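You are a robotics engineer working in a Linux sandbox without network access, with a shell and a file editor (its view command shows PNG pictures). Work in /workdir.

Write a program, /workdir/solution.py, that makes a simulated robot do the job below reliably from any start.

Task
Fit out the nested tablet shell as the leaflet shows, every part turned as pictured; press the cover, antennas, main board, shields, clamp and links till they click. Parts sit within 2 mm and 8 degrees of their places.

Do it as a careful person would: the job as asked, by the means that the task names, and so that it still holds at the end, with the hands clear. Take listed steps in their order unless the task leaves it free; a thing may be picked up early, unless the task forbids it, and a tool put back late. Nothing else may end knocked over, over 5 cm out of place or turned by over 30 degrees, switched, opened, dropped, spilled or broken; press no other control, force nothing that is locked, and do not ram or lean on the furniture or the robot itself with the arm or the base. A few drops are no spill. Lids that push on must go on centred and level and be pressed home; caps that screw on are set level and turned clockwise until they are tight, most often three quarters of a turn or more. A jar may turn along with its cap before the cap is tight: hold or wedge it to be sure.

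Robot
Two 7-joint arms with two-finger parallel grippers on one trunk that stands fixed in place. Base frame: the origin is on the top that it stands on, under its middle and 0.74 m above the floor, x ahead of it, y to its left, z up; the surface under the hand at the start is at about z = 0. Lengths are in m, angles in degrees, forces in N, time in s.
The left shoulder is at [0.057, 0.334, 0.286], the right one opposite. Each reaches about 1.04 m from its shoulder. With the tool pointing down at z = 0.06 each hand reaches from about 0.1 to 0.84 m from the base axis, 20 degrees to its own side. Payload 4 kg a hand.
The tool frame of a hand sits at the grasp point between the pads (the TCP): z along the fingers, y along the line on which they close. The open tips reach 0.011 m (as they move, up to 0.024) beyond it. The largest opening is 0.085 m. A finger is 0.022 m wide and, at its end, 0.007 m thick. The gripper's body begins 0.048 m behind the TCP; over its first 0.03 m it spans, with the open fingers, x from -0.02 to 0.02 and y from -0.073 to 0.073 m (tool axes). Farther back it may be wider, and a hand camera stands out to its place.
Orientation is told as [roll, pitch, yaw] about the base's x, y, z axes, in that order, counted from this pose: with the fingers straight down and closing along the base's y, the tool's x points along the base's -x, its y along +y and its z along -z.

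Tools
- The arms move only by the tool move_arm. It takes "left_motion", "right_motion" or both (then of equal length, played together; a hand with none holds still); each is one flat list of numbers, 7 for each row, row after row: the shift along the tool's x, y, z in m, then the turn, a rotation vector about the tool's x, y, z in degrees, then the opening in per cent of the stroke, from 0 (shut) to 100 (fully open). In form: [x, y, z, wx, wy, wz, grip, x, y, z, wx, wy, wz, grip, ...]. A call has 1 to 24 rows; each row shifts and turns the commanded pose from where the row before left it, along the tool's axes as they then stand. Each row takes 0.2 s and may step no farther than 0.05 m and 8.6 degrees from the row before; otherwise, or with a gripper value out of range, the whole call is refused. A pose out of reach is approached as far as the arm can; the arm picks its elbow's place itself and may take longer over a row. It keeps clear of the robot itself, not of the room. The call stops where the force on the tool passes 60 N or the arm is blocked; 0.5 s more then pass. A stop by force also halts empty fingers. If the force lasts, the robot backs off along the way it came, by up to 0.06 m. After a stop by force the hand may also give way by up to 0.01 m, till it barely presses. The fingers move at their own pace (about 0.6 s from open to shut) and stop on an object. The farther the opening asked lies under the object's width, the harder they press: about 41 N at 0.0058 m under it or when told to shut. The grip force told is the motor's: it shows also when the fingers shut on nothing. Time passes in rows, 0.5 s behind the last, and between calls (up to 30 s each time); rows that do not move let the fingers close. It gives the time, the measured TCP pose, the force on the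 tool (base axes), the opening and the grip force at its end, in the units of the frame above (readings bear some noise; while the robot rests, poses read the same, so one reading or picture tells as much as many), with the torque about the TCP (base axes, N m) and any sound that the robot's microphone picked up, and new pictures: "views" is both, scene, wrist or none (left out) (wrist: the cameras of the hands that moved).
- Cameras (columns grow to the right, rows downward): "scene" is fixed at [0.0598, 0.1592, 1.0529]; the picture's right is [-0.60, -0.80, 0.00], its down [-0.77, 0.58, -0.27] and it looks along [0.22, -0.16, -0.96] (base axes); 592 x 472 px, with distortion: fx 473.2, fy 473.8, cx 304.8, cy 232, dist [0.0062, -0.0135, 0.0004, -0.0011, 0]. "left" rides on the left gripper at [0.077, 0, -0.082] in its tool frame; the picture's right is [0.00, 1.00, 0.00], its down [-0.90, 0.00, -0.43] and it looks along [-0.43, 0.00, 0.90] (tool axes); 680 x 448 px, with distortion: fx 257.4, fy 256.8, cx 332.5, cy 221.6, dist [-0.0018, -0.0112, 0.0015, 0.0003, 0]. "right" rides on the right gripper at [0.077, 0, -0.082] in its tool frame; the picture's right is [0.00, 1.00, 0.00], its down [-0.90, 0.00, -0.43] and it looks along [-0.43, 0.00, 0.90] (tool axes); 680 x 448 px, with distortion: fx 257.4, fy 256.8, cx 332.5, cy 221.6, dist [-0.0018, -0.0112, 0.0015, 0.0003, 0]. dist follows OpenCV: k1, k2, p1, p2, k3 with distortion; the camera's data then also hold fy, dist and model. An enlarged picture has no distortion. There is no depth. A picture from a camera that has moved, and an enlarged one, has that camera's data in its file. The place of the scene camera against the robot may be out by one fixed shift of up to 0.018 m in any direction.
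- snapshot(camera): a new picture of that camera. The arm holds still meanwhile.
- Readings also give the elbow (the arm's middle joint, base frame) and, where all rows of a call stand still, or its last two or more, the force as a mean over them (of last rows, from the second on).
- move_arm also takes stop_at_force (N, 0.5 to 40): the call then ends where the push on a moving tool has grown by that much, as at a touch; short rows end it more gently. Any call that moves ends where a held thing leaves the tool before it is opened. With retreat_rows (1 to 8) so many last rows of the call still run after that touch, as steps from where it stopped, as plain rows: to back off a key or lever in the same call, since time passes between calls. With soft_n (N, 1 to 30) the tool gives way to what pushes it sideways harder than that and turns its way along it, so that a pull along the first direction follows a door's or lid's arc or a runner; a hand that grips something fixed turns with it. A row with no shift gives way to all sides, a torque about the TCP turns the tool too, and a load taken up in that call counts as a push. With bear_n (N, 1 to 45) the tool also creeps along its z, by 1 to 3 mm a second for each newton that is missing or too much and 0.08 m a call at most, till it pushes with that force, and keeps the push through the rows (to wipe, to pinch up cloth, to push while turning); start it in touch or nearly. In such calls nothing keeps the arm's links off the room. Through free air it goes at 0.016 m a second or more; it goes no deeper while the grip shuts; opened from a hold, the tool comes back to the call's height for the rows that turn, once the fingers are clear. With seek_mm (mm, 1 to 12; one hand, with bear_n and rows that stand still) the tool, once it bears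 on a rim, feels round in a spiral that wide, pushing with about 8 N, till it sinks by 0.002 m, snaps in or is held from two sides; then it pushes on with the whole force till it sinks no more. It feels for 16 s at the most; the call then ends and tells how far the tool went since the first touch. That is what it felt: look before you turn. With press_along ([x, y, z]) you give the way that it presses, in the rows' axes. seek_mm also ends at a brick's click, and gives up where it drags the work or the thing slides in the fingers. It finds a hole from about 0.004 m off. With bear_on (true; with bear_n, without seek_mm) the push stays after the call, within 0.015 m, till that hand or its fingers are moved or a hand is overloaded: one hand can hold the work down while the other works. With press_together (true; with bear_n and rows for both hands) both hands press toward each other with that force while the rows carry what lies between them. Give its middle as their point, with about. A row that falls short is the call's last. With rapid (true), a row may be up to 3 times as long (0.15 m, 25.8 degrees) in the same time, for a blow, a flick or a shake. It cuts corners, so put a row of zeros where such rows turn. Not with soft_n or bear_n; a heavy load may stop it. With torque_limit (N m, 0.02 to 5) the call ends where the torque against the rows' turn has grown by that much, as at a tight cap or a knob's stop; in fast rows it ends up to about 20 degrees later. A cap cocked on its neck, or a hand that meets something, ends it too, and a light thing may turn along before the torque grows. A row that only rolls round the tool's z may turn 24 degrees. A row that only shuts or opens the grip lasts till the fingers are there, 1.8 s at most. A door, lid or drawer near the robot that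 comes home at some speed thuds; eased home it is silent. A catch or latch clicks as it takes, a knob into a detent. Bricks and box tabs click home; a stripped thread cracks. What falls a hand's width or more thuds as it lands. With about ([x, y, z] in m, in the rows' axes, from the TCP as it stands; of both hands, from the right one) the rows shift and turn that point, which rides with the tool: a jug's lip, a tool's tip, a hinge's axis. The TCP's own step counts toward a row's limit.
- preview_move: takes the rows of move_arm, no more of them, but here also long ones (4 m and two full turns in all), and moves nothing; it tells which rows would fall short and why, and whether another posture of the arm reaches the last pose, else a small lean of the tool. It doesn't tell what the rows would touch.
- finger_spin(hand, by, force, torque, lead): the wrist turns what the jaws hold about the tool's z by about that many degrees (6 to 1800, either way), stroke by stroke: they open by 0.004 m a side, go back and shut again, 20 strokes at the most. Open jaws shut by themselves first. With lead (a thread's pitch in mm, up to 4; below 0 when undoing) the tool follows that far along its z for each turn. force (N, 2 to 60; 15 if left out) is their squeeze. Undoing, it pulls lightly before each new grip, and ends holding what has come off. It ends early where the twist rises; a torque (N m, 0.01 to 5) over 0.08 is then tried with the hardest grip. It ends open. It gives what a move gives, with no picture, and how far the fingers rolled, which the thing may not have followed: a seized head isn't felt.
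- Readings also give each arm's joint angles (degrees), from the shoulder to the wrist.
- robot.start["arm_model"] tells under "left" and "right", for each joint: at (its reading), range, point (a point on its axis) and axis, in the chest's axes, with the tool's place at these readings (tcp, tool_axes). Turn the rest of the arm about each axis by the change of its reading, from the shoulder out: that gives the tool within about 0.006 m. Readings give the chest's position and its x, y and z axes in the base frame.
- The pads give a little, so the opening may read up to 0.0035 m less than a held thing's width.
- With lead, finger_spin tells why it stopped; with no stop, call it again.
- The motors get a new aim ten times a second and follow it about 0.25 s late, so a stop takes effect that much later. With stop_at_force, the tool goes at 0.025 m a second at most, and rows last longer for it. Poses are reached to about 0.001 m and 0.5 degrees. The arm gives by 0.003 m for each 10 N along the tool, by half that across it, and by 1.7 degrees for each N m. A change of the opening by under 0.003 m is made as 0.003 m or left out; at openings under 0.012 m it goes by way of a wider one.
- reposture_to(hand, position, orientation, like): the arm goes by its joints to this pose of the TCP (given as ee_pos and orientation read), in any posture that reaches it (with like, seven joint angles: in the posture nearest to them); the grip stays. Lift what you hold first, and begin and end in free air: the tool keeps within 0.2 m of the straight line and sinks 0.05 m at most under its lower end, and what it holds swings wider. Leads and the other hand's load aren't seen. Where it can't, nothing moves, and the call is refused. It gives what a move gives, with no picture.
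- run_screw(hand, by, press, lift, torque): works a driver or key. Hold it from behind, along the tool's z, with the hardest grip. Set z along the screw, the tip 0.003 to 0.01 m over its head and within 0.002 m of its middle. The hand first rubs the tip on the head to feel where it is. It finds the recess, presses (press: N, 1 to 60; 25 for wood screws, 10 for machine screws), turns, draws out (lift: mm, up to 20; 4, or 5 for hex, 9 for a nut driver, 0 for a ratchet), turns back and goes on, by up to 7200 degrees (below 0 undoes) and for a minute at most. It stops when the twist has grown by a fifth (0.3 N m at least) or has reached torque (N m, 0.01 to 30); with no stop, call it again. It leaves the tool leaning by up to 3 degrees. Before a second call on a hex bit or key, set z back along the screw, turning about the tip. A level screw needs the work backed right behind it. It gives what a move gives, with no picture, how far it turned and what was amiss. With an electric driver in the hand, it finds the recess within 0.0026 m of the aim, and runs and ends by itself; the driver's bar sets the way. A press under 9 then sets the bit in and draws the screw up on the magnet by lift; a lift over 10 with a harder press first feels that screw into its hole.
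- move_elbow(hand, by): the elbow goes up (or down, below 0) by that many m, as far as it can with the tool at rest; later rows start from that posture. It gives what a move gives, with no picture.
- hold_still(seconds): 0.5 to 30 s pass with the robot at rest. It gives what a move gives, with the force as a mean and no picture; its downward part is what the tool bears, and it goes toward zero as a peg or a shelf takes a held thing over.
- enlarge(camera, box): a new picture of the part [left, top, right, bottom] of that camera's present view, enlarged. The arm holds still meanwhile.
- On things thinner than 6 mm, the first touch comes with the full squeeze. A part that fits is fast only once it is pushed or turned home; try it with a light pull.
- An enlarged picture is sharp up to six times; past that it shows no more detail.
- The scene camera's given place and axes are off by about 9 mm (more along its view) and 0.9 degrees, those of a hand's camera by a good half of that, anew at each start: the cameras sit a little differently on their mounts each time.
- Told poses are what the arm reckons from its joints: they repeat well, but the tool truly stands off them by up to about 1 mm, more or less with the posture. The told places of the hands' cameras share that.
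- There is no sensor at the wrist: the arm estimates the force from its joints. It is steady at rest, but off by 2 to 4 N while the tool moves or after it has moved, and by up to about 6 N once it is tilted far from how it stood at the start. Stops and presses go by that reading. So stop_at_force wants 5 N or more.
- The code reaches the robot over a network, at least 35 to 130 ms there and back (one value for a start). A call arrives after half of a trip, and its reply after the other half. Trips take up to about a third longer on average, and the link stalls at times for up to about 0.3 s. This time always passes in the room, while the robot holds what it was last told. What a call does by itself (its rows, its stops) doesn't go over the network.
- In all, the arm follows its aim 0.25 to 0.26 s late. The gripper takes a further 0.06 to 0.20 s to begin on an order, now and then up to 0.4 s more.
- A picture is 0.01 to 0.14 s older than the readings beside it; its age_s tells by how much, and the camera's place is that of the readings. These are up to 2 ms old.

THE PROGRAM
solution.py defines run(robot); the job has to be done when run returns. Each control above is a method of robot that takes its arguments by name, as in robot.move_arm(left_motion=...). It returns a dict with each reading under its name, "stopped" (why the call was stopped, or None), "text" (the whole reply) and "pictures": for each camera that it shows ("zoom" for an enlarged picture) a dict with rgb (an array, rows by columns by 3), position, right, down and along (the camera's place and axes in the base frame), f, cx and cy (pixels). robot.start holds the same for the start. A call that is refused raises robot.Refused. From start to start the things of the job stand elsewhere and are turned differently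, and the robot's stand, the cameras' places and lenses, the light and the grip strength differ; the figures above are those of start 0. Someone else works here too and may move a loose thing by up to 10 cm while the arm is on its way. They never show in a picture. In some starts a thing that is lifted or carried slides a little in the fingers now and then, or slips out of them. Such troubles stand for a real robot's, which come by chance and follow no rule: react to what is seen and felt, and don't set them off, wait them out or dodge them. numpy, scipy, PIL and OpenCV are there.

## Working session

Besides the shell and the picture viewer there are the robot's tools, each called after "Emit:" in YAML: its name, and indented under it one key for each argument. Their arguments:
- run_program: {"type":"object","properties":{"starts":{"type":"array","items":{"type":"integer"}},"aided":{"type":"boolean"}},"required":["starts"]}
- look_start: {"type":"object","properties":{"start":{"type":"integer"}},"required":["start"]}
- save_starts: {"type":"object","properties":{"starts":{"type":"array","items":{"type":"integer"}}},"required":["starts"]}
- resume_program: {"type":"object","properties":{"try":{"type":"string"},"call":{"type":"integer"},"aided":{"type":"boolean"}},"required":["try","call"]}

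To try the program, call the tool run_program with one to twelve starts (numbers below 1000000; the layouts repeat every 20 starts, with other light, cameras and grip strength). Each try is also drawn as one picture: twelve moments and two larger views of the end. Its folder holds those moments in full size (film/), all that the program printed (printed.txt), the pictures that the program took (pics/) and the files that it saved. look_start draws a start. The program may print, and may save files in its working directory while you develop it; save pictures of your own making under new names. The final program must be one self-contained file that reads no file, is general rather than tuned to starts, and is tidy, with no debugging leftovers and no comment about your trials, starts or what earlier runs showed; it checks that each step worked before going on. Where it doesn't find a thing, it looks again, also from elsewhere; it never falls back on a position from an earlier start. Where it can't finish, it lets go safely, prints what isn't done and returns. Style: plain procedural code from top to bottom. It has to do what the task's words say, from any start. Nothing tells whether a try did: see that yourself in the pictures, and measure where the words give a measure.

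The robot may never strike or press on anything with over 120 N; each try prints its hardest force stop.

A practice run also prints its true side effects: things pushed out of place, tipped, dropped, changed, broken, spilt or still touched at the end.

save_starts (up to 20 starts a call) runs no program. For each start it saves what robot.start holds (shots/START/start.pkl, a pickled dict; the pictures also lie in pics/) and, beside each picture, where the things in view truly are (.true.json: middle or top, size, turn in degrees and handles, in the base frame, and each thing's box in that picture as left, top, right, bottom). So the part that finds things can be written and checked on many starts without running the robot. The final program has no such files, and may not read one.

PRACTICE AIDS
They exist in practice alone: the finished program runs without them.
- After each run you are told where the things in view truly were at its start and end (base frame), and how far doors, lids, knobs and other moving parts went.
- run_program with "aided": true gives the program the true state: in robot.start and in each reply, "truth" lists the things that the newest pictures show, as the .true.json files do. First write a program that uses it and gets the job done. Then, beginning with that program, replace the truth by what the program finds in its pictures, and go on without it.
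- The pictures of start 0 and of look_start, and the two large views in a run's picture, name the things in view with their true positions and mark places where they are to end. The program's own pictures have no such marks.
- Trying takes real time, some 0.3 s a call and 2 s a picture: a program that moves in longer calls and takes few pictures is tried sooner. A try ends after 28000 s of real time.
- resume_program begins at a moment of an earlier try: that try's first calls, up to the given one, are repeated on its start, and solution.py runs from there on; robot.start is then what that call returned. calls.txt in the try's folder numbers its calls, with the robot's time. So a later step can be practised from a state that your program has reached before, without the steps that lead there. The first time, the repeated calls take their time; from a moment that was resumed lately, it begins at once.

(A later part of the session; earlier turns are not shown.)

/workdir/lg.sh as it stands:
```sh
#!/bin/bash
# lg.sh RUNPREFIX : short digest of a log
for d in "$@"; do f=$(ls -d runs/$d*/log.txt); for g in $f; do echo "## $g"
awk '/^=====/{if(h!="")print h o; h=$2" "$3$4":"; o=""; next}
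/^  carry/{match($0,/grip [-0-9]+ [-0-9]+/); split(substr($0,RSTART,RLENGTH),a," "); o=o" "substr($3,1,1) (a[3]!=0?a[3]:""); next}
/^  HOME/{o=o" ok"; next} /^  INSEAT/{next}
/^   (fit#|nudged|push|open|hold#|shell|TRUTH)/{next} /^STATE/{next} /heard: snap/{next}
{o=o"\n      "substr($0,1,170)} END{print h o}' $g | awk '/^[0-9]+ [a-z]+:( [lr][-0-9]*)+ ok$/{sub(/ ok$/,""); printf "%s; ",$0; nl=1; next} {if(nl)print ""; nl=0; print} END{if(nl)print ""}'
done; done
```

```bash
cd /workdir; ./lg.sh 024 025 026 027 2>/dev/null
```

```text
## runs/024_start2/log.txt
0 chargingboard: r
      no hand can take the charging board from there; looking elsewhere ok
1 portcover: l; 2 speaker: l5; 3 speaker: l; 
4 motor:
         ## 262 preview_move ['left hand would fall short: row 2 (row 2: the arm would meet the other arm; short by 0.004 m and 0.0 degrees; no clear posture reaches the last p
         CANNOT left ([267. -59.  65.] yaw 180 lean 0 d 455 az -62) J [46.7, 38.8, -22.5, 105.9, 22.4, 39.4, -82.0] -> ([ 130. -265.   71.] yaw 180 lean 0 d 612 az -83) .. ([ 1
         ## 263 preview_move ["left hand would fall short: row 2 (row 2: the arm would meet the robot's body; short by 0.032 m and 5.0 degrees; no clear posture reaches the las
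         CANNOT left ([267. -59.  65.] yaw 180 lean 0 d 455 az -62) J [46.7, 38.8, -22.5, 105.9, 22.4, 39.4, -82.0] -> ([ 147. -307.   71.] yaw 225 lean 0 d 655 az -82) .. ([ 1 l ok
5 headphonejack: l; 6 volumekeys: l15; 7 frontcamera: l; 8 rearcamera: r; 
9 antenna: l
      the fingers did not close on the antenna; trying again l ok
10 antenna: l; 11 mainboard: l10; 
12 largeshield: l
         ## 630 move_arm ['stopped in row 17 (left hand): the held thing left the tool; the commanded pose is now the measured one']
      the left hand did not get through (stopped in row 17 (left hand): the held thing left the tool; the commanded pose is now the measured one); trying again
      no hand can take the large shield from there; looking elsewhere
      no hand can take the large shield from there; looking elsewhere
      the large shield is not there; looking elsewhere
      no hand can take the large shield from there; looking elsewhere r
      the right hand did not get through (something holds it back); trying again
      no hand can take the large shield from there; looking elsewhere r
      the fingers did not close on the large shield; trying again
      Stopped: the large shield could not be fitted. Not done: large shield, small shield, ribbon clamp, battery cell, battery cell, battery link, battery link
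      END real 1267s
## runs/024_start3/log.txt
0 chargingboard: r25
      no hand can take the charging board from there; looking elsewhere
      no hand can take the charging board from there; looking elsewhere
      no hand can take the charging board from there; looking elsewhere
      no hand can take the charging board from there; looking elsewhere
      no hand can take the charging board from there; looking elsewhere
      no hand can take the charging board from there; looking elsewhere
      no hand can take the charging board from there; looking elsewhere
      Stopped: the charging board could not be fitted. Not done: charging board, port cover, speaker, speaker, motor, headphone jack, volume keys, front camera, rear camera, an
      END real 231s
## runs/024_start4/log.txt
0 chargingboard:
         ## 76 preview_move ['right hand would fall short: row 6, 7 (row 6: joint 1 at its end (1 is at the shoulder); short by 0.114 m and 0.0 degrees; another posture of the 
         CANNOT right ([ 420. -341.   87.] yaw 270 lean 0 d 373 az -1) J [133.6, -42.4, 118.3, 121.8, 52.0, 48.6, 42.0] -> ([ 421. -283.   63.] yaw 269 lean 0 d 371 az 8) ([ 42
         ## 77 preview_move ['right hand would fall short: row 8, 9, 10 (row 8: joint 1, 7 at its end (1 is at the shoulder); short by 0.063 m and 0.0 degrees; another posture 
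         CANNOT right ([ 420. -341.   87.] yaw 270 lean 0 d 373 az -1) J [133.6, -42.4, 118.3, 121.8, 52.0, 48.6, 42.0] -> ([ 421. -283.   63.] yaw 89 lean 0 d 371 az 8) ([ 421
         ## 78 preview_move ['right hand would fall short: row 6, 7 (row 6: joint 1 at its end (1 is at the shoulder); short by 0.093 m and 0.0 degrees; another posture of the 
         CANNOT right ([ 420. -341.   87.] yaw 270 lean 0 d 373 az -1) J [133.6, -42.4, 118.3, 121.8, 52.0, 48.6, 42.0] -> ([ 421. -280.   64.] yaw 269 lean 5 d 368 az 4) ([ 42
         ## 79 preview_move ['right hand would fall short: row 8, 9, 10 (row 8: joint 1, 7 at its end (1 is at the shoulder); short by 0.044 m and 0.0 degrees; another posture 
         CANNOT right ([ 420. -341.   87.] yaw 270 lean 0 d 373 az -1) J [133.6, -42.4, 118.3, 121.8, 52.0, 48.6, 42.0] -> ([ 421. -280.   64.] yaw 89 lean -5 d 368 az 4) ([ 42
         ## 80 preview_move ['right hand would fall short: row 5, 6, 7 (row 5: joint 1 at its end (1 is at the shoulder); short by 0.022 m and 0.0 degrees; another posture of t
         CANNOT right ([ 420. -341.   87.] yaw 270 lean 0 d 373 az -1) J [133.6, -42.4, 118.3, 121.8, 52.0, 48.6, 42.0] -> ([ 421. -282.   64.] yaw 269 lean -5 d 376 az 12) ([ 
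         ## 81 preview_move ['right hand would fall short: row 8, 9, 10 (row 8: joint 1, 7 at its end (1 is at the shoulder); short by 0.087 m and 0.0 degrees; another posture 
         CANNOT right ([ 420. -341.   87.] yaw 270 lean 0 d 373 az -1) J [133.6, -42.4, 118.3, 121.8, 52.0, 48.6, 42.0] -> ([ 421. -282.   64.] yaw 89 lean 5 d 376 az 12) ([ 42
      no hand can take the charging board from there; looking elsewhere
         ## 87 preview_move ['right hand would fall short: row 6, 7, 8 (row 6: joint 1, 7 at its end (1 is at the shoulder); short by 0.062 m and 0.0 degrees; another posture o
         CANNOT right ([ 451. -253.  218.] yaw 45 lean 0 d 463 az 12) J [158.9, -20.6, 141.3, 104.2, 14.8, 60.2, -158.1] -> ([ 420. -282.   63.] yaw 90 lean 0 d 370 az 8) ([ 42
         ## 88 preview_move ['right hand would fall short: row 9, 10 (row 9: joint 1 at its end (1 is at the shoulder); short by 0.113 m and 0.0 degrees; another posture of the
         CANNOT right ([ 451. -253.  218.] yaw 45 lean 0 d 463 az 12) J [158.9, -20.6, 141.3, 104.2, 14.8, 60.2, -158.1] -> ([ 420. -282.   63.] yaw 270 lean 0 d 370 az 8) ([ 4
         ## 89 preview_move ['right hand would fall short: row 6, 7, 8 (row 6: joint 1, 7 at its end (1 is at the shoulder); short by 0.04 m and 1.0 degrees; another posture of
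         CANNOT right ([ 451. -253.  218.] yaw 45 lean 0 d 463 az 12) J [158.9, -20.6, 141.3, 104.2, 14.8, 60.2, -158.1] -> ([ 420. -280.   64.] yaw 90 lean -5 d 367 az 4) ([ 4
         ## 90 preview_move ['right hand would fall short: row 9, 10 (row 9: joint 1 at its end (1 is at the shoulder); short by 0.092 m and 0.0 degrees; another posture of the
         CANNOT right ([ 451. -253.  218.] yaw 45 lean 0 d 463 az 12) J [158.9, -20.6, 141.3, 104.2, 14.8, 60.2, -158.1] -> ([ 420. -280.   64.] yaw 270 lean 5 d 367 az 4) ([ 4
         ## 91 preview_move ['right hand would fall short: row 6, 7, 8 (row 6: joint 1, 7 at its end (1 is at the shoulder); short by 0.086 m and 0.0 degrees; another posture o
         CANNOT right ([ 451. -253.  218.] yaw 45 lean 0 d 463 az 12) J [158.9, -20.6, 141.3, 104.2, 14.8, 60.2, -158.1] -> ([ 420. -281.   64.] yaw 90 lean 5 d 375 az 13) ([ 4
         ## 92 preview_move ['right hand would fall short: row 8, 9, 10 (row 8: joint 1 at its end (1 is at the shoulder); short by 0.024 m and 0.0 degrees; another posture of 
         CANNOT right ([ 451. -253.  218.] yaw 45 lean 0 d 463 az 12) J [158.9, -20.6, 141.3, 104.2, 14.8, 60.2, -158.1] -> ([ 420. -281.   64.] yaw 270 lean -5 d 375 az 13) ([ l5
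         ## 105 move_arm ['stopped in row 1 (left hand): the held thing left the tool; the commanded pose is now the measured one']
      the fingers did not close on the charging board; trying again
         ## 113 preview_move ['right hand would fall short: row 6, 7, 8 (row 6: joint 1, 7 at its end (1 is at the shoulder); short by 0.076 m and 2.0 degrees; another posture 
         CANNOT right ([ 449. -254.  218.] yaw 45 lean 0 d 462 az 12) J [155.9, -21.6, 137.0, 104.1, 16.6, 61.0, -160.0] -> ([ 413. -283.   57.] yaw 84 lean 0 d 361 az 8) ([ 41
         ## 114 preview_move ['right hand would fall short: row 9, 10 (row 9: joint 1 at its end (1 is at the shoulder); short by 0.114 m and 2.0 degrees; another posture of th
         CANNOT right ([ 449. -254.  218.] yaw 45 lean 0 d 462 az 12) J [155.9, -21.6, 137.0, 104.1, 16.6, 61.0, -160.0] -> ([ 413. -283.   57.] yaw 264 lean 0 d 361 az 8) ([ 4
      no hand can take the charging board from there; looking elsewhere
      the charging board is not there; looking elsewhere
      the charging board is not there; looking elsewhere
         ## 146 preview_move ['right hand would fall short: row 6, 7 (row 6: joint 1 at its end (1 is at the shoulder); short by 0.114 m and 2.0 degrees; another posture of the
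         CANNOT right ([ 405. -342.   87.] yaw 264 lean 0 d 359 az -1) J [140.9, -33.3, 133.6, 124.2, 39.5, 38.6, 48.9] -> ([ 413. -284.   63.] yaw 264 lean 0 d 363 az 8) ([ 41
         ## 147 preview_move ['right hand would fall short: row 7, 8, 9 (row 7: joint 1, 7 at its end (1 is at the shoulder); short by 0.072 m and 2.0 degrees; another posture 
         CANNOT right ([ 405. -342.   87.] yaw 264 lean 0 d 359 az -1) J [140.9, -33.3, 133.6, 124.2, 39.5, 38.6, 48.9] -> ([ 413. -284.   63.] yaw 84 lean 0 d 363 az 8) ([ 413
         ## 148 preview_move ['right hand would fall short: row 6, 7 (row 6: joint 1 at its end (1 is at the shoulder); short by 0.093 m and 1.0 degrees; another posture of the
         CANNOT right ([ 405. -342.   87.] yaw 264 lean 0 d 359 az -1) J [140.9, -33.3, 133.6, 124.2, 39.5, 38.6, 48.9] -> ([ 413. -281.   64.] yaw 264 lean 5 d 358 az 4) ([ 41
         ## 149 preview_move ['right hand would fall short: row 7, 8, 9 (row 7: joint 1, 7 at its end (1 is at the shoulder); short by 0.049 m and 1.0 degrees; another posture 
         CANNOT right ([ 405. -342.   87.] yaw 264 lean 0 d 359 az -1) J [140.9, -33.3, 133.6, 124.2, 39.5, 38.6, 48.9] -> ([ 413. -281.   64.] yaw 84 lean -5 d 358 az 4) ([ 41
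         ## 150 preview_move ['right hand would fall short: row 5, 6, 7 (row 5: joint 1 at its end (1 is at the shoulder); short by 0.024 m and 0.0 degrees; another posture of 
         CANNOT right ([ 405. -342.   87.] yaw 264 lean 0 d 359 az -1) J [140.9, -33.3, 133.6, 124.2, 39.5, 38.6, 48.9] -> ([ 413. -283.   64.] yaw 264 lean -5 d 370 az 12) ([ 
         ## 151 preview_move ['right hand would fall short: row 7, 8, 9 (row 7: joint 1, 7 at its end (1 is at the shoulder); short by 0.096 m and 1.0 degrees; another posture 
         CANNOT right ([ 405. -342.   87.] yaw 264 lean 0 d 359 az -1) J [140.9, -33.3, 133.6, 124.2, 39.5, 38.6, 48.9] -> ([ 413. -283.   64.] yaw 84 lean 5 d 370 az 12) ([ 41
      no hand can take the charging board from there; looking elsewhere
         ## 157 preview_move ['right hand would fall short: row 6, 7, 8 (row 6: joint 1, 7 at its end (1 is at the shoulder); short by 0.074 m and 2.0 degrees; another posture 
         CANNOT right ([ 442. -254.  218.] yaw 45 lean 0 d 456 az 12) J [157.4, -19.8, 139.5, 105.3, 14.9, 60.3, -158.5] -> ([ 413. -283.   57.] yaw 84 lean 0 d 362 az 8) ([ 41
         ## 158 preview_move ['right hand would fall short: row 9, 10 (row 9: joint 1 at its end (1 is at the shoulder); short by 0.114 m and 2.0 degrees; another posture of th
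         CANNOT right ([ 442. -254.  218.] yaw 45 lean 0 d 456 az 12) J [157.4, -19.8, 139.5, 105.3, 14.9, 60.3, -158.5] -> ([ 413. -283.   57.] yaw 264 lean 0 d 362 az 8) ([ 4
      no hand can take the charging board from there; looking elsewhere
      the charging board is not there; looking elsewhere
      Stopped: the charging board could not be fitted. Not done: charging board, port cover, speaker, speaker, motor, headphone jack, volume keys, front camera, rear camera, an
      END real 299s
## runs/024_start8/log.txt
0 chargingboard:
         ## 73 preview_move ['right hand would fall short: row 2, 3, 4, 5, 6, 7 (row 2: joint 1 at its end (1 is at the shoulder); short by 0.077 m and 35.0 degrees; another po
         CANNOT right ([ 297. -530.  330.] yaw -0 lean 0 d 473 az -40) J [-154.3, -5.1, -105.5, 100.5, -5.0, 78.1, -130.3] -> ([ 308. -583.   63.] yaw 120 lean -30 d 511 az -49
      no hand can take the charging board from there; looking elsewhere
         ## 78 preview_move ['right hand would fall short: row 1, 2, 3, 4, 5, 6, 7 (row 1: joint 1 at its end (1 is at the shoulder); short by 0.024 m and 19.0 degrees; another
         CANNOT right ([ 348. -580.  218.] yaw -0 lean 0 d 455 az -40) J [-175.4, -30.0, -108.8, 104.3, -30.7, 68.2, -103.8] -> ([ 308. -582.   63.] yaw 120 lean -30 d 511 az -
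      no hand can take the charging board from there; looking elsewhere
      the charging board is not there; looking elsewhere
      no hand can take the charging board from there; looking elsewhere r-30
         ## 120 move_arm ['stopped in row 8 (right hand): the held thing left the tool; the commanded pose is now the measured one']
      the right hand did not get through (stopped in row 8 (right hand): the held thing left the tool; the commanded pose is now the measured one); trying again
      no hand can take the charging board from there; looking elsewhere
      no hand can take the charging board from there; looking elsewhere
      no hand can take the charging board from there; looking elsewhere
      Stopped: the charging board could not be fitted. Not done: charging board, port cover, speaker, speaker, motor, headphone jack, volume keys, front camera, rear camera, an
      END real 248s
```

```bash
cd /workdir && wc -l src/*.py devlib.py && cat mk.sh lg.sh
```

```text
  332 src/a_motion.py
  147 src/b_shell.py
  229 src/c_parts.py
  167 src/d_plan.py
  148 src/e_look.py
   98 src/f_handle.py
   94 src/g_run.py
  142 devlib.py
 1357 total
#!/bin/bash
# mk.sh "python args for dev_run"
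cat src/*.py devlib.py > solution.py
printf '\ndef run(robot):\n    dev_run(robot,%s)\n' "$1" >> solution.py
python3 -c "import ast;ast.parse(open('solution.py').read())"
#!/bin/bash
# lg.sh RUNPREFIX : short digest of a log
for d in "$@"; do f=$(ls -d runs/$d*/log.txt); for g in $f; do echo "## $g"
awk '/^=====/{if(h!="")print h o; h=$2" "$3$4":"; o=""; next}
/^  carry/{match($0,/grip [-0-9]+ [-0-9]+/); split(substr($0,RSTART,RLENGTH),a," "); o=o" "substr($3,1,1) (a[3]!=0?a[3]:""); next}
/^  HOME/{o=o" ok"; next} /^  INSEAT/{next}
/^   (fit#|nudged|push|open|hold#|shell|TRUTH)/{next} /^STATE/{next} /heard: snap/{next}
{o=o"\n      "substr($0,1,170)} END{print h o}' $g | awk '/^[0-9]+ [a-z]+:( [lr][-0-9]*)+ ok$/{sub(/ ok$/,""); printf "%s; ",$0; nl=1; next} {if(nl)print ""; nl=0; print} END{if(nl)print ""}'
done; done
```

```bash
cd /workdir && cat src/a_motion.py
```

```text
from collections import namedtuple
from itertools import islice
from types import SimpleNamespace

import cv2
import numpy as np
from scipy.ndimage import gaussian_filter1d, maximum_filter1d
from scipy.optimize import least_squares
from scipy.spatial.transform import Rotation

# A frame maps its own points to the base: origin + axes @ point.
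Frame = namedtuple("Frame", "origin axes")
# A pose of a hand: its TCP, its turn about the vertical and its lean about the closing line.
Pose = namedtuple("Pose", "position yaw lean", defaults=[0.0])

UP = np.array([0.0, 0.0, 1.0])
STROKE = 85.0
WRIST_BEHIND = 309.5
WRIST_REACH = (252.0, 715.0)
WRIST_DEAD_ZONE = 25.0
# How far the fingertips reach beyond the TCP at these openings.
TIP_GAPS = [0.0, 12.0, 21.0, 30.0, 45.0, 50.5, 69.0, 85.0]
TIP_REACH = [23.9, 24.0, 23.8, 23.3, 21.6, 20.6, 16.3, 10.8]
# The outermost points of a hand in its tool frame: fingertips, knuckles, camera and wrist.
HAND_OUTLINE = np.array([(x, y * side, z) for side in (-1, 1) for x, y, z in (
    (11, 40, 20), (-11, 40, 20), (20, 73, -48), (-20, 73, -48), (98, 20, -68), (50, 50, -140), (-50, 50, -140))])


class Trouble(Exception):
    """A step did not work out."""


# ---------------------------------------------------------------- geometry

def turn(axis, degrees):
    return Rotation.from_euler(axis, degrees, degrees=True).as_matrix()


def small_turn(vector):
    return Rotation.from_rotvec(vector, degrees=True).as_matrix()


def wrap(degrees, period=360.0):
    return (degrees + period / 2) % period - period / 2


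def level_frame(x, y, z, yaw):
    return Frame(np.array([x, y, z], float), turn("z", yaw))


def yaw_of(frame):
    return np.degrees(np.arctan2(frame.axes[1, 0], frame.axes[0, 0]))


def tilt_of(frame):
    return np.degrees(np.arccos(np.clip(frame.axes[2, 2], -1, 1)))


def outward(frame, points):
    return frame.origin + np.asarray(points, float) @ frame.axes.T


def inward(frame, points):
    return (np.asarray(points, float) - frame.origin) @ frame.axes


def compose(outer, inner):
    return Frame(outward(outer, inner.origin), outer.axes @ inner.axes)


def relative(outer, frame):
    return Frame(inward(outer, frame.origin), outer.axes.T @ frame.axes)


def corners(half_x, half_y, z=0.0):
    return np.array([[-half_x, -half_y, z], [half_x, -half_y, z], [half_x, half_y, z], [-half_x, half_y, z]])


# ---------------------------------------------------------------- moving the hands

def tool_frame(pose):
    axes = turn("z", pose.yaw) @ turn("y", pose.lean) @ np.diag([-1.0, 1.0, -1.0])
    return Frame(np.asarray(pose.position, float), axes)


def raised(pose, by):
    return pose._replace(position=pose.position + UP * by)


def at_height(pose, z):
    return raised(pose, z - pose.position[2])


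def make_hand(robot, name):
    """The record of one arm: its readings, its last aim and what is known of its camera."""
    start = robot.start
    shoulder = np.add(start["chest position"], start["arm_model"][name]["point"][1]) * 1000
    hand = SimpleNamespace(robot=robot, name=name, side=1 if name == "left" else -1, shoulder=shoulder,
                           opening=STROKE, tip_error=0.0, shell=None, parked=False, clicked=False)
    take_reading(hand, start)
    hand.aim = hand.tool
    hand.lens = start["pictures"][name]
    hand.mount = relative(hand.tool, told_camera(hand.lens))
    hand.mount_error = Frame(np.zeros(3), np.eye(3))
    pose = Pose(hand.tool.origin, start[name + "_orientation"][2])
    winding = bearing(hand, pose) + 180 - hand.side * start[name + "_joint angles"][6]
    hand.pose = pose._replace(yaw=winding + wrap(pose.yaw - winding))
    return hand


def take_reading(hand, reply):
    axes = turn("xyz", reply[hand.name + "_orientation"]) @ np.diag([-1.0, 1.0, -1.0])
    hand.tool = Frame(np.array(reply[hand.name + "_ee_pos"]) * 1000, axes)
    hand.gap = reply[hand.name + "_finger_gap"] * 1000
    hand.squeeze = reply[hand.name + "_gripper_force"]
    hand.force = np.array(reply[hand.name + "_contact_force"])


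def tip_reach(hand, gap):
    return np.interp(gap, TIP_GAPS, TIP_REACH) + hand.tip_error


def wrist_from_shoulder(hand, pose):
    return outward(tool_frame(pose), [0, 0, -WRIST_BEHIND]) - hand.shoulder


def bearing(hand, pose):
    x, y, _ = wrist_from_shoulder(hand, pose)
    return np.degrees(np.arctan2(y, x))


def unwound(hand, pose):
    """The same pose with its yaw counted so that the last joint stays inside its range on the way."""
    base = bearing(hand, pose)
    return pose._replace(yaw=base + (pose.yaw - base) % 360)


def clear_of_room(hand, pose):
    """Whether the hand keeps off the leaflet that leans behind the shell, and off the ends of the bench."""
    if hand.shell is None:
        return True
    x, y, z = inward(hand.shell, outward(tool_frame(pose), HAND_OUTLINE)).T
    return bool(np.all((np.abs(x) < 640) & (y < np.where(np.abs(x) < 300, 130 + z / 2, 350))))


def within_reach(hand, pose):
    distance = np.linalg.norm(wrist_from_shoulder(hand, pose))
    return (WRIST_REACH[0] <= distance <= WRIST_REACH[1] and clear_of_room(hand, pose)
            and abs(wrap(pose.yaw - bearing(hand, pose))) >= WRIST_DEAD_ZONE)


def path(hand, start, goal, step, angle):
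    """Tool frames from start to goal: a straight line, bent where the wrist would come too near or too far."""
    at_ends = [np.linalg.norm(wrist_from_shoulder(hand, end)) for end in (start, goal)]
    bounds = np.array([min(WRIST_REACH[0], *at_ends), max(WRIST_REACH[1], *at_ends)])
    line = np.linspace([*start.position, *start[1:]], [*goal.position, *goal[1:]], 40)
    for row in line[1:-1]:
        wrist = wrist_from_shoulder(hand, Pose(row[:3], *row[3:]))
        radius = np.hypot(*wrist[:2])
        row[:2] += wrist[:2] * (np.clip(radius, *np.sqrt(np.maximum(bounds ** 2 - wrist[2] ** 2, 0))) / radius - 1)
    steps = np.diff(line, axis=0)
    lengths = np.maximum(np.linalg.norm(steps[:, :3], axis=1) / step, np.linalg.norm(steps[:, 3:], axis=1) / angle)
    gone = np.cumsum([0, *(lengths + 1e-9)])
    stops = np.linspace(0, gone[-1], int(np.ceil(gone[-1])) + 1)[1:]
    rows = np.column_stack([np.interp(stops, gone, column) for column in line.T])
    return [tool_frame(Pose(row[:3], *row[3:])) for row in rows]


def rows_along(start, frames, opening):
    rows = []
    for before, frame in zip([start] + frames, frames):
        step = relative(before, frame)
        spin = Rotation.from_matrix(step.axes).as_rotvec(degrees=True)
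        rows += [*(step.origin / 1000), *spin, np.clip(100 * opening / STROKE, 0, 100)]
    return [float(value) for value in rows]


def send(hand, frames, **options):
    """Moves the tool through these frames and gives the reply of the last call."""
    hand.parked = False
    for first in range(0, len(frames), 24):
        batch = frames[first:first + 24]
        motion = {hand.name + "_motion": rows_along(hand.aim, batch, hand.opening)}
        reply = hand.robot.move_arm(**motion, views="none", **options)
        take_reading(hand, reply)
        hand.aim = batch[-1]
        hand.clicked |= "snap" in reply["text"] or "click" in reply["text"]
        if reply["stopped"] or "bear_n" in options or "fell short" in reply["text"]:
            hand.aim = hand.tool
            yaw = hand.pose.yaw + wrap(yaw_of(hand.tool) + 180 - hand.pose.yaw)
            hand.pose = hand.pose._replace(position=hand.tool.origin, yaw=yaw)
            break
    return reply


def trust_reading(hand, share):
    """In free air the measured pose tells where the robot's own aim lies."""
    error = relative(hand.aim, hand.tool)
    spin = Rotation.from_matrix(error.axes).as_rotvec(degrees=True)
    hand.aim = compose(hand.aim, Frame(error.origin * share, small_turn(spin * share)))


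def move(hand, goal, step=35.0, **options):
    """One move to the goal, which may end in contact."""
    goal = unwound(hand, goal)
    frames = path(hand, hand.pose, goal, step, 7.5)
    hand.pose = goal
    return send(hand, frames, **options)


def go(hand, goal, step=35.0, across=5.0, upward=5.0):
    """Moves through free air and checks that the hand got there; it aims anew till it is within these bounds."""
    for _ in range(12):
        reply = move(hand, goal, step)
        miss = hand.tool.origin - goal.position
        if reply["stopped"] or np.linalg.norm(miss) > 5 or np.linalg.norm(hand.force) > 12:
            raise Trouble(f"the {hand.name} hand did not get through ({reply['stopped'] or 'something holds it back'})")
        trust_reading(hand, 0.4)
        if np.all(np.abs(miss) <= [across, across, upward]):
            break


def travel(hand, goal, height, step=35.0):
    """Goes up to a free height, across, and down to the goal."""
    height = max(height, min(goal.position[2], hand.pose.position[2]))
    if hand.pose.position[2] < height - 1:
        go(hand, at_height(hand.pose, height), step)
    go(hand, at_height(goal, max(height, goal.position[2])), step)
    if goal.position[2] < height:
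        go(hand, goal, step)


def set_opening(hand, opening):
    hand.opening = opening
    return send(hand, [hand.aim])


def can_follow(hand, poses):
    """Whether the arm reaches these poses one after the other, clear of the rest of the robot."""
    if not all(within_reach(hand, pose) for pose in poses):
        return False
    frames, before = [], hand.pose
    for pose in poses:
        pose = unwound(hand, pose)
        frames += path(hand, before, pose, 150.0, 60.0)
        before = pose
    motion = {hand.name + "_motion": rows_along(hand.aim, frames[:24], hand.opening)}
    try:
        return "fall short" not in hand.robot.preview_move(**motion)["text"]
    except hand.robot.Refused:
        return False


def park(hand):
    """Takes the hand high up in front of its shoulder, clear of the work and of the other arm."""
    if not hand.parked:
        travel(hand, Pose(np.array([hand.shoulder[0] + 270, hand.shoulder[1], 480.0]), 180.0), 150.0)
        hand.parked = True


def take_turn(hand, hands):
    for other in hands:
        if other is not hand:
            park(other)


# ---------------------------------------------------------------- pictures

def told_camera(picture):
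    left, _, right = np.linalg.svd(np.array([picture["right"], picture["down"], picture["along"]]).T)
    return Frame(np.array(picture["position"]) * 1000, left @ right)


def make_view(hand, picture):
    """A picture with its camera's frame; the camera's place is reckoned from the TCP, on which it rides."""
    axes = told_camera(picture).axes
    told = Frame(hand.tool.origin + axes @ hand.mount.axes.T @ hand.mount.origin, axes)
    return SimpleNamespace(image=picture["rgb"], told=told, camera=compose(told, hand.mount_error), tool=hand.tool,
                           focal=np.array([picture["f"], picture.get("fy", picture["f"])]), dist=picture.get("dist"),
                           centre=np.array([picture["cx"], picture["cy"]]) - 0.5)


def project(view, points):
    seen = inward(view.camera, points)
    flat = seen[..., :2] / np.maximum(seen[..., 2:], 1.0)
    if view.dist is not None:
        k1, k2, p1, p2, k3 = view.dist
        x, y = flat[..., 0], flat[..., 1]
        r2 = np.minimum(x * x + y * y, 3.0)
        radial = 1 + r2 * (k1 + r2 * (k2 + r2 * k3))
        flat = np.stack([x * radial + 2 * p1 * x * y + p2 * (r2 + 2 * x * x),
                         y * radial + p1 * (r2 + 2 * y * y) + 2 * p2 * x * y], -1)
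    return flat * view.focal + view.centre


def sample(view, points):
    """The colours at a grid of points, and which of them lie in the picture."""
    pixels = project(view, points).astype(np.float32)
    height, width = view.image.shape[:2]
    inside = np.all((pixels > 1) & (pixels < [width - 2, height - 2]), -1)
    colours = cv2.remap(view.image.astype(np.float32), pixels[..., 0], pixels[..., 1], cv2.INTER_LINEAR)
    return colours, inside


def plan_grid(half_x, half_y, pitch):
    x = np.arange(-round(half_x / pitch), round(half_x / pitch) + 1) * pitch
    y = np.arange(-round(half_y / pitch), round(half_y / pitch) + 1) * pitch
    return np.stack(np.broadcast_arrays(x[None, :], y[:, None], 0.0), -1)


def wide_view(hand):
    return make_view(hand, hand.robot.snapshot(camera=hand.name)["pictures"][hand.name])


def close_view(hand, points):
    """An enlarged picture that takes in these points, as far as the camera sees them, once the arm is at rest."""
    take_reading(hand, hand.robot.hold_still(seconds=0.5))
    whole = make_view(hand, hand.lens)
    whole.camera = compose(compose(hand.tool, hand.mount), hand.mount_error)
    pixels = project(whole, points)
    size = np.array(whole.image.shape[1::-1])
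    low, high = np.clip(pixels.min(0), 0, size), np.clip(pixels.max(0), 0, size)
    extent = np.maximum(high - low, size / 6)
    low = np.clip((low + high - extent) / 2, 0, size - extent)
    box = [int(value) for value in (*low, *(low + extent))]
    return make_view(hand, hand.robot.enlarge(camera=hand.name, box=box)["pictures"]["zoom"])


def pose_to_see(point, yaw, height, ahead=8.0, aside=0.0):
    """The pose at which the camera sees the point so many degrees ahead of straight down, and so many aside."""
    offset = (height + 82 - point[2]) * np.tan(np.radians([ahead, aside, 0])) - [77, 0, 0]
    return Pose(np.array([point[0], point[1], height]) - turn("z", yaw) @ offset, yaw)
```

```bash
cd /workdir && cat src/b_shell.py
```

```text
# ---------------------------------------------------------------- the shell

FLOOR = 13.5
BOSSES = np.array([(-22, -67), (12, -67), (72, -66), (110, -64), (-111, -30), (-111, 30),
                   (20, 67), (72, 66), (110, 64)], float)
BOSSES = np.column_stack([BOSSES, np.full(len(BOSSES), 2.75)])


def spot_nest(view):
    """The rough frame of the nest, a light rim round a dark shell, up to half a turn."""
    pitch = 2.0
    below = level_frame(*view.camera.origin[:2], FLOOR, 0)
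    grid = outward(below, plan_grid(350, 650, pitch))
    colours, inside = sample(view, grid)
    grey = np.where(inside, colours.min(-1), np.median(colours[inside])).astype(np.float32)
    best = (0.0, None)
    for yaw in np.arange(-180, 0, 3.0):
        x, y, _ = np.abs(plan_grid(170, 170, pitch) @ turn("z", yaw)).transpose(2, 0, 1)
        rim = np.maximum(x - 118, y - 73)
        pattern = np.select([rim < 0, rim < 14], [0.0, 1.0], 0.1).astype(np.float32)
        fit = cv2.matchTemplate(grey, pattern, cv2.TM_CCOEFF_NORMED, mask=(rim < 24).astype(np.float32))
        fit[~np.isfinite(fit) | (fit > 1)] = 0
        row, column = np.unravel_index(fit.argmax(), fit.shape)
        if fit[row, column] > best[0]:
            half = len(pattern) // 2
            best = (fit[row, column], level_frame(*grid[row + half, column + half], yaw))
    if best[0] < 0.5:
        raise Trouble("the nest does not show")
    return best[1]


def peak_offset(before, at, after):
    return 0.5 * (before - after) / np.minimum(before - 2 * at + after, -1e-9)


def find_bosses(view, shell, search):
    """The shell's brass inserts that show in the view: their numbers and the rays to them."""
    pitch, half = 0.15, 18
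    radius = np.linalg.norm(plan_grid(half * pitch, half * pitch, pitch), axis=-1)
    ring = cv2.GaussianBlur(((radius > 0.7) & (radius < 1.65)).astype(np.float32), (0, 0), 1.5)
    numbers, rays = [], []
    for number, boss in enumerate(BOSSES):
        grid = outward(shell, boss + plan_grid(search + half * pitch, search + half * pitch, pitch))
        colours, inside = sample(view, grid)
        brass = colours[..., 0] - colours[..., 2] + 0.3 * colours.mean(-1)
        fit = cv2.matchTemplate(brass, ring, cv2.TM_CCOEFF_NORMED)
        fit *= cv2.erode(inside.astype(np.uint8), np.ones(ring.shape, np.uint8))[half:-half, half:-half]
        row, column = np.unravel_index(fit.argmax(), fit.shape)
        if fit[row, column] > 0.78 and 0 < min(row, column) and max(row, column) < len(fit) - 1:
            fine = [peak_offset(*fit[row, column - 1:column + 2]), peak_offset(*fit[row - 1:row + 2, column]), 0]
            ray = inward(view.camera, grid[row + half, column + half] + shell.axes @ fine * pitch)
            numbers.append(number)
            rays.append(ray[:2] / ray[2])
    return np.array(numbers, int), np.reshape(rays, (-1, 2))


def boss_misses(camera, shell, numbers, rays):
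    """How far, in mm across the line of sight, the inserts lie from the rays to them."""
    seen = inward(camera, outward(shell, BOSSES[numbers]))
    return seen[:, :2] - rays * seen[:, 2:]


def adjust_camera(hand, sightings):
    """Fits the camera's true seat on the hand and the shell's frame to all sightings of the inserts."""
    def unpack(values):
        mount_error = Frame(values[:3], small_turn(values[3:6]))
        shell = level_frame(*(hand.shell.origin + [*values[6:8], 0]), yaw_of(hand.shell) + values[8])
        return mount_error, shell, values[9:].reshape(-1, 6)

    def misses(values):
        mount_error, shell, arm_errors = unpack(values)
        found = []
        for (told, numbers, rays), error in zip(sightings, arm_errors):
            camera = compose(told, mount_error)
            camera = Frame(camera.origin + error[:3], small_turn(error[3:]) @ camera.axes)
            found.append(boss_misses(camera, shell, numbers, rays).ravel() / 0.05)
        priors = [values[:3] / 6, values[3:6] / 0.6, (arm_errors / [0.3, 0.3, 0.2, 0.06, 0.06, 0.03]).ravel()]
        return np.concatenate(found + priors)

    solution = least_squares(misses, np.zeros(9 + 6 * len(sightings)), loss="soft_l1", f_scale=2.0)
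    hand.mount_error, hand.shell, _ = unpack(solution.x)
    return 0.05 * np.median(np.abs(solution.fun[:sum(rays.size for _, _, rays in sightings)]))


def calibrate(hand, shell):
    """Looks at the shell from several sides, to learn where it and this hand's camera truly are."""
    hand.shell, sightings = shell, []
    for angle, height in ((0, 170), (45, 220), (90, 210), (135, 220), (180, 170), (225, 220), (270, 210)):
        pose = pose_to_see(hand.shell.origin, yaw_of(shell) % 180 - 90 + hand.side * angle, height)
        if len(sightings) == 5 or not can_follow(hand, [pose]):
            continue
        travel(hand, pose, 170.0)
        view = close_view(hand, outward(hand.shell, corners(130, 85)))
        options = [hand.shell]
        if not sightings:
            options.append(compose(hand.shell, level_frame(0, 0, 0, 180)))
        results = [find_bosses(view, option, 13.0) for option in options]
        best = int(np.argmax([len(numbers) for numbers, _ in results]))
        if len(results[best][0]) >= (4 if sightings else 6):
            hand.shell = options[best]
            sightings.append((view.told, *results[best]))
            miss = adjust_camera(hand, sightings)
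    if len(sightings) < 3 or miss > 0.15:
        raise Trouble(f"the {hand.name} camera does not see the shell well enough")


def feel_floor(hand):
    """Touches the shell's floor with the shut fingers, which tells their true height."""
    for spot in ((19, 31, 0), (19, -31, 0), (-73, 0, 0)):
        for angle in (90, 180):
            above = Pose(outward(hand.shell, spot) + UP * (TIP_REACH[0] + 4), yaw_of(hand.shell) + angle * hand.side)
            if can_follow(hand, [above]):
                hand.opening = 0.0
                travel(hand, above, 90.0)
                move(hand, raised(above, -6.5), step=1.5)
                hand.tip_error = hand.tool.origin[2] + 0.1 - FLOOR - TIP_REACH[0]
                move(hand, raised(above, 30))
                if abs(hand.tip_error) > 1.8:
                    raise Trouble("the shell's floor is not where the camera sees it")
                return
    raise Trouble(f"the {hand.name} hand does not reach the shell")


def find_shell(hands):
    """Looks down from several places until the nest shows, and fits both arms to the shell in it."""
    for x, y in ((350, 100), (350, -100), (350, 300), (350, -300), (450, 150), (250, -150)):
        hand = hands[0] if y > 0 else hands[1]
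        pose = Pose(np.array([x, y, 350.0]), 0.0, 10.0)
        pose = pose._replace(yaw=hand.side * max(0, hand.side * bearing(hand, pose) + 35))
        try:
            take_turn(hand, hands)
            if not can_follow(hand, [pose]):
                continue
            travel(hand, pose, 250.0)
            shell = spot_nest(wide_view(hand))
            for each in sorted(hands, key=lambda each: each.parked):
                take_turn(each, hands)
                calibrate(each, shell)
                feel_floor(each)
                shell = each.shell
            return
        except Trouble as trouble:
            print(f"{trouble}; looking from elsewhere")
            for each in hands:
                each.shell = None
    raise Trouble("the shell is nowhere to be seen")
```

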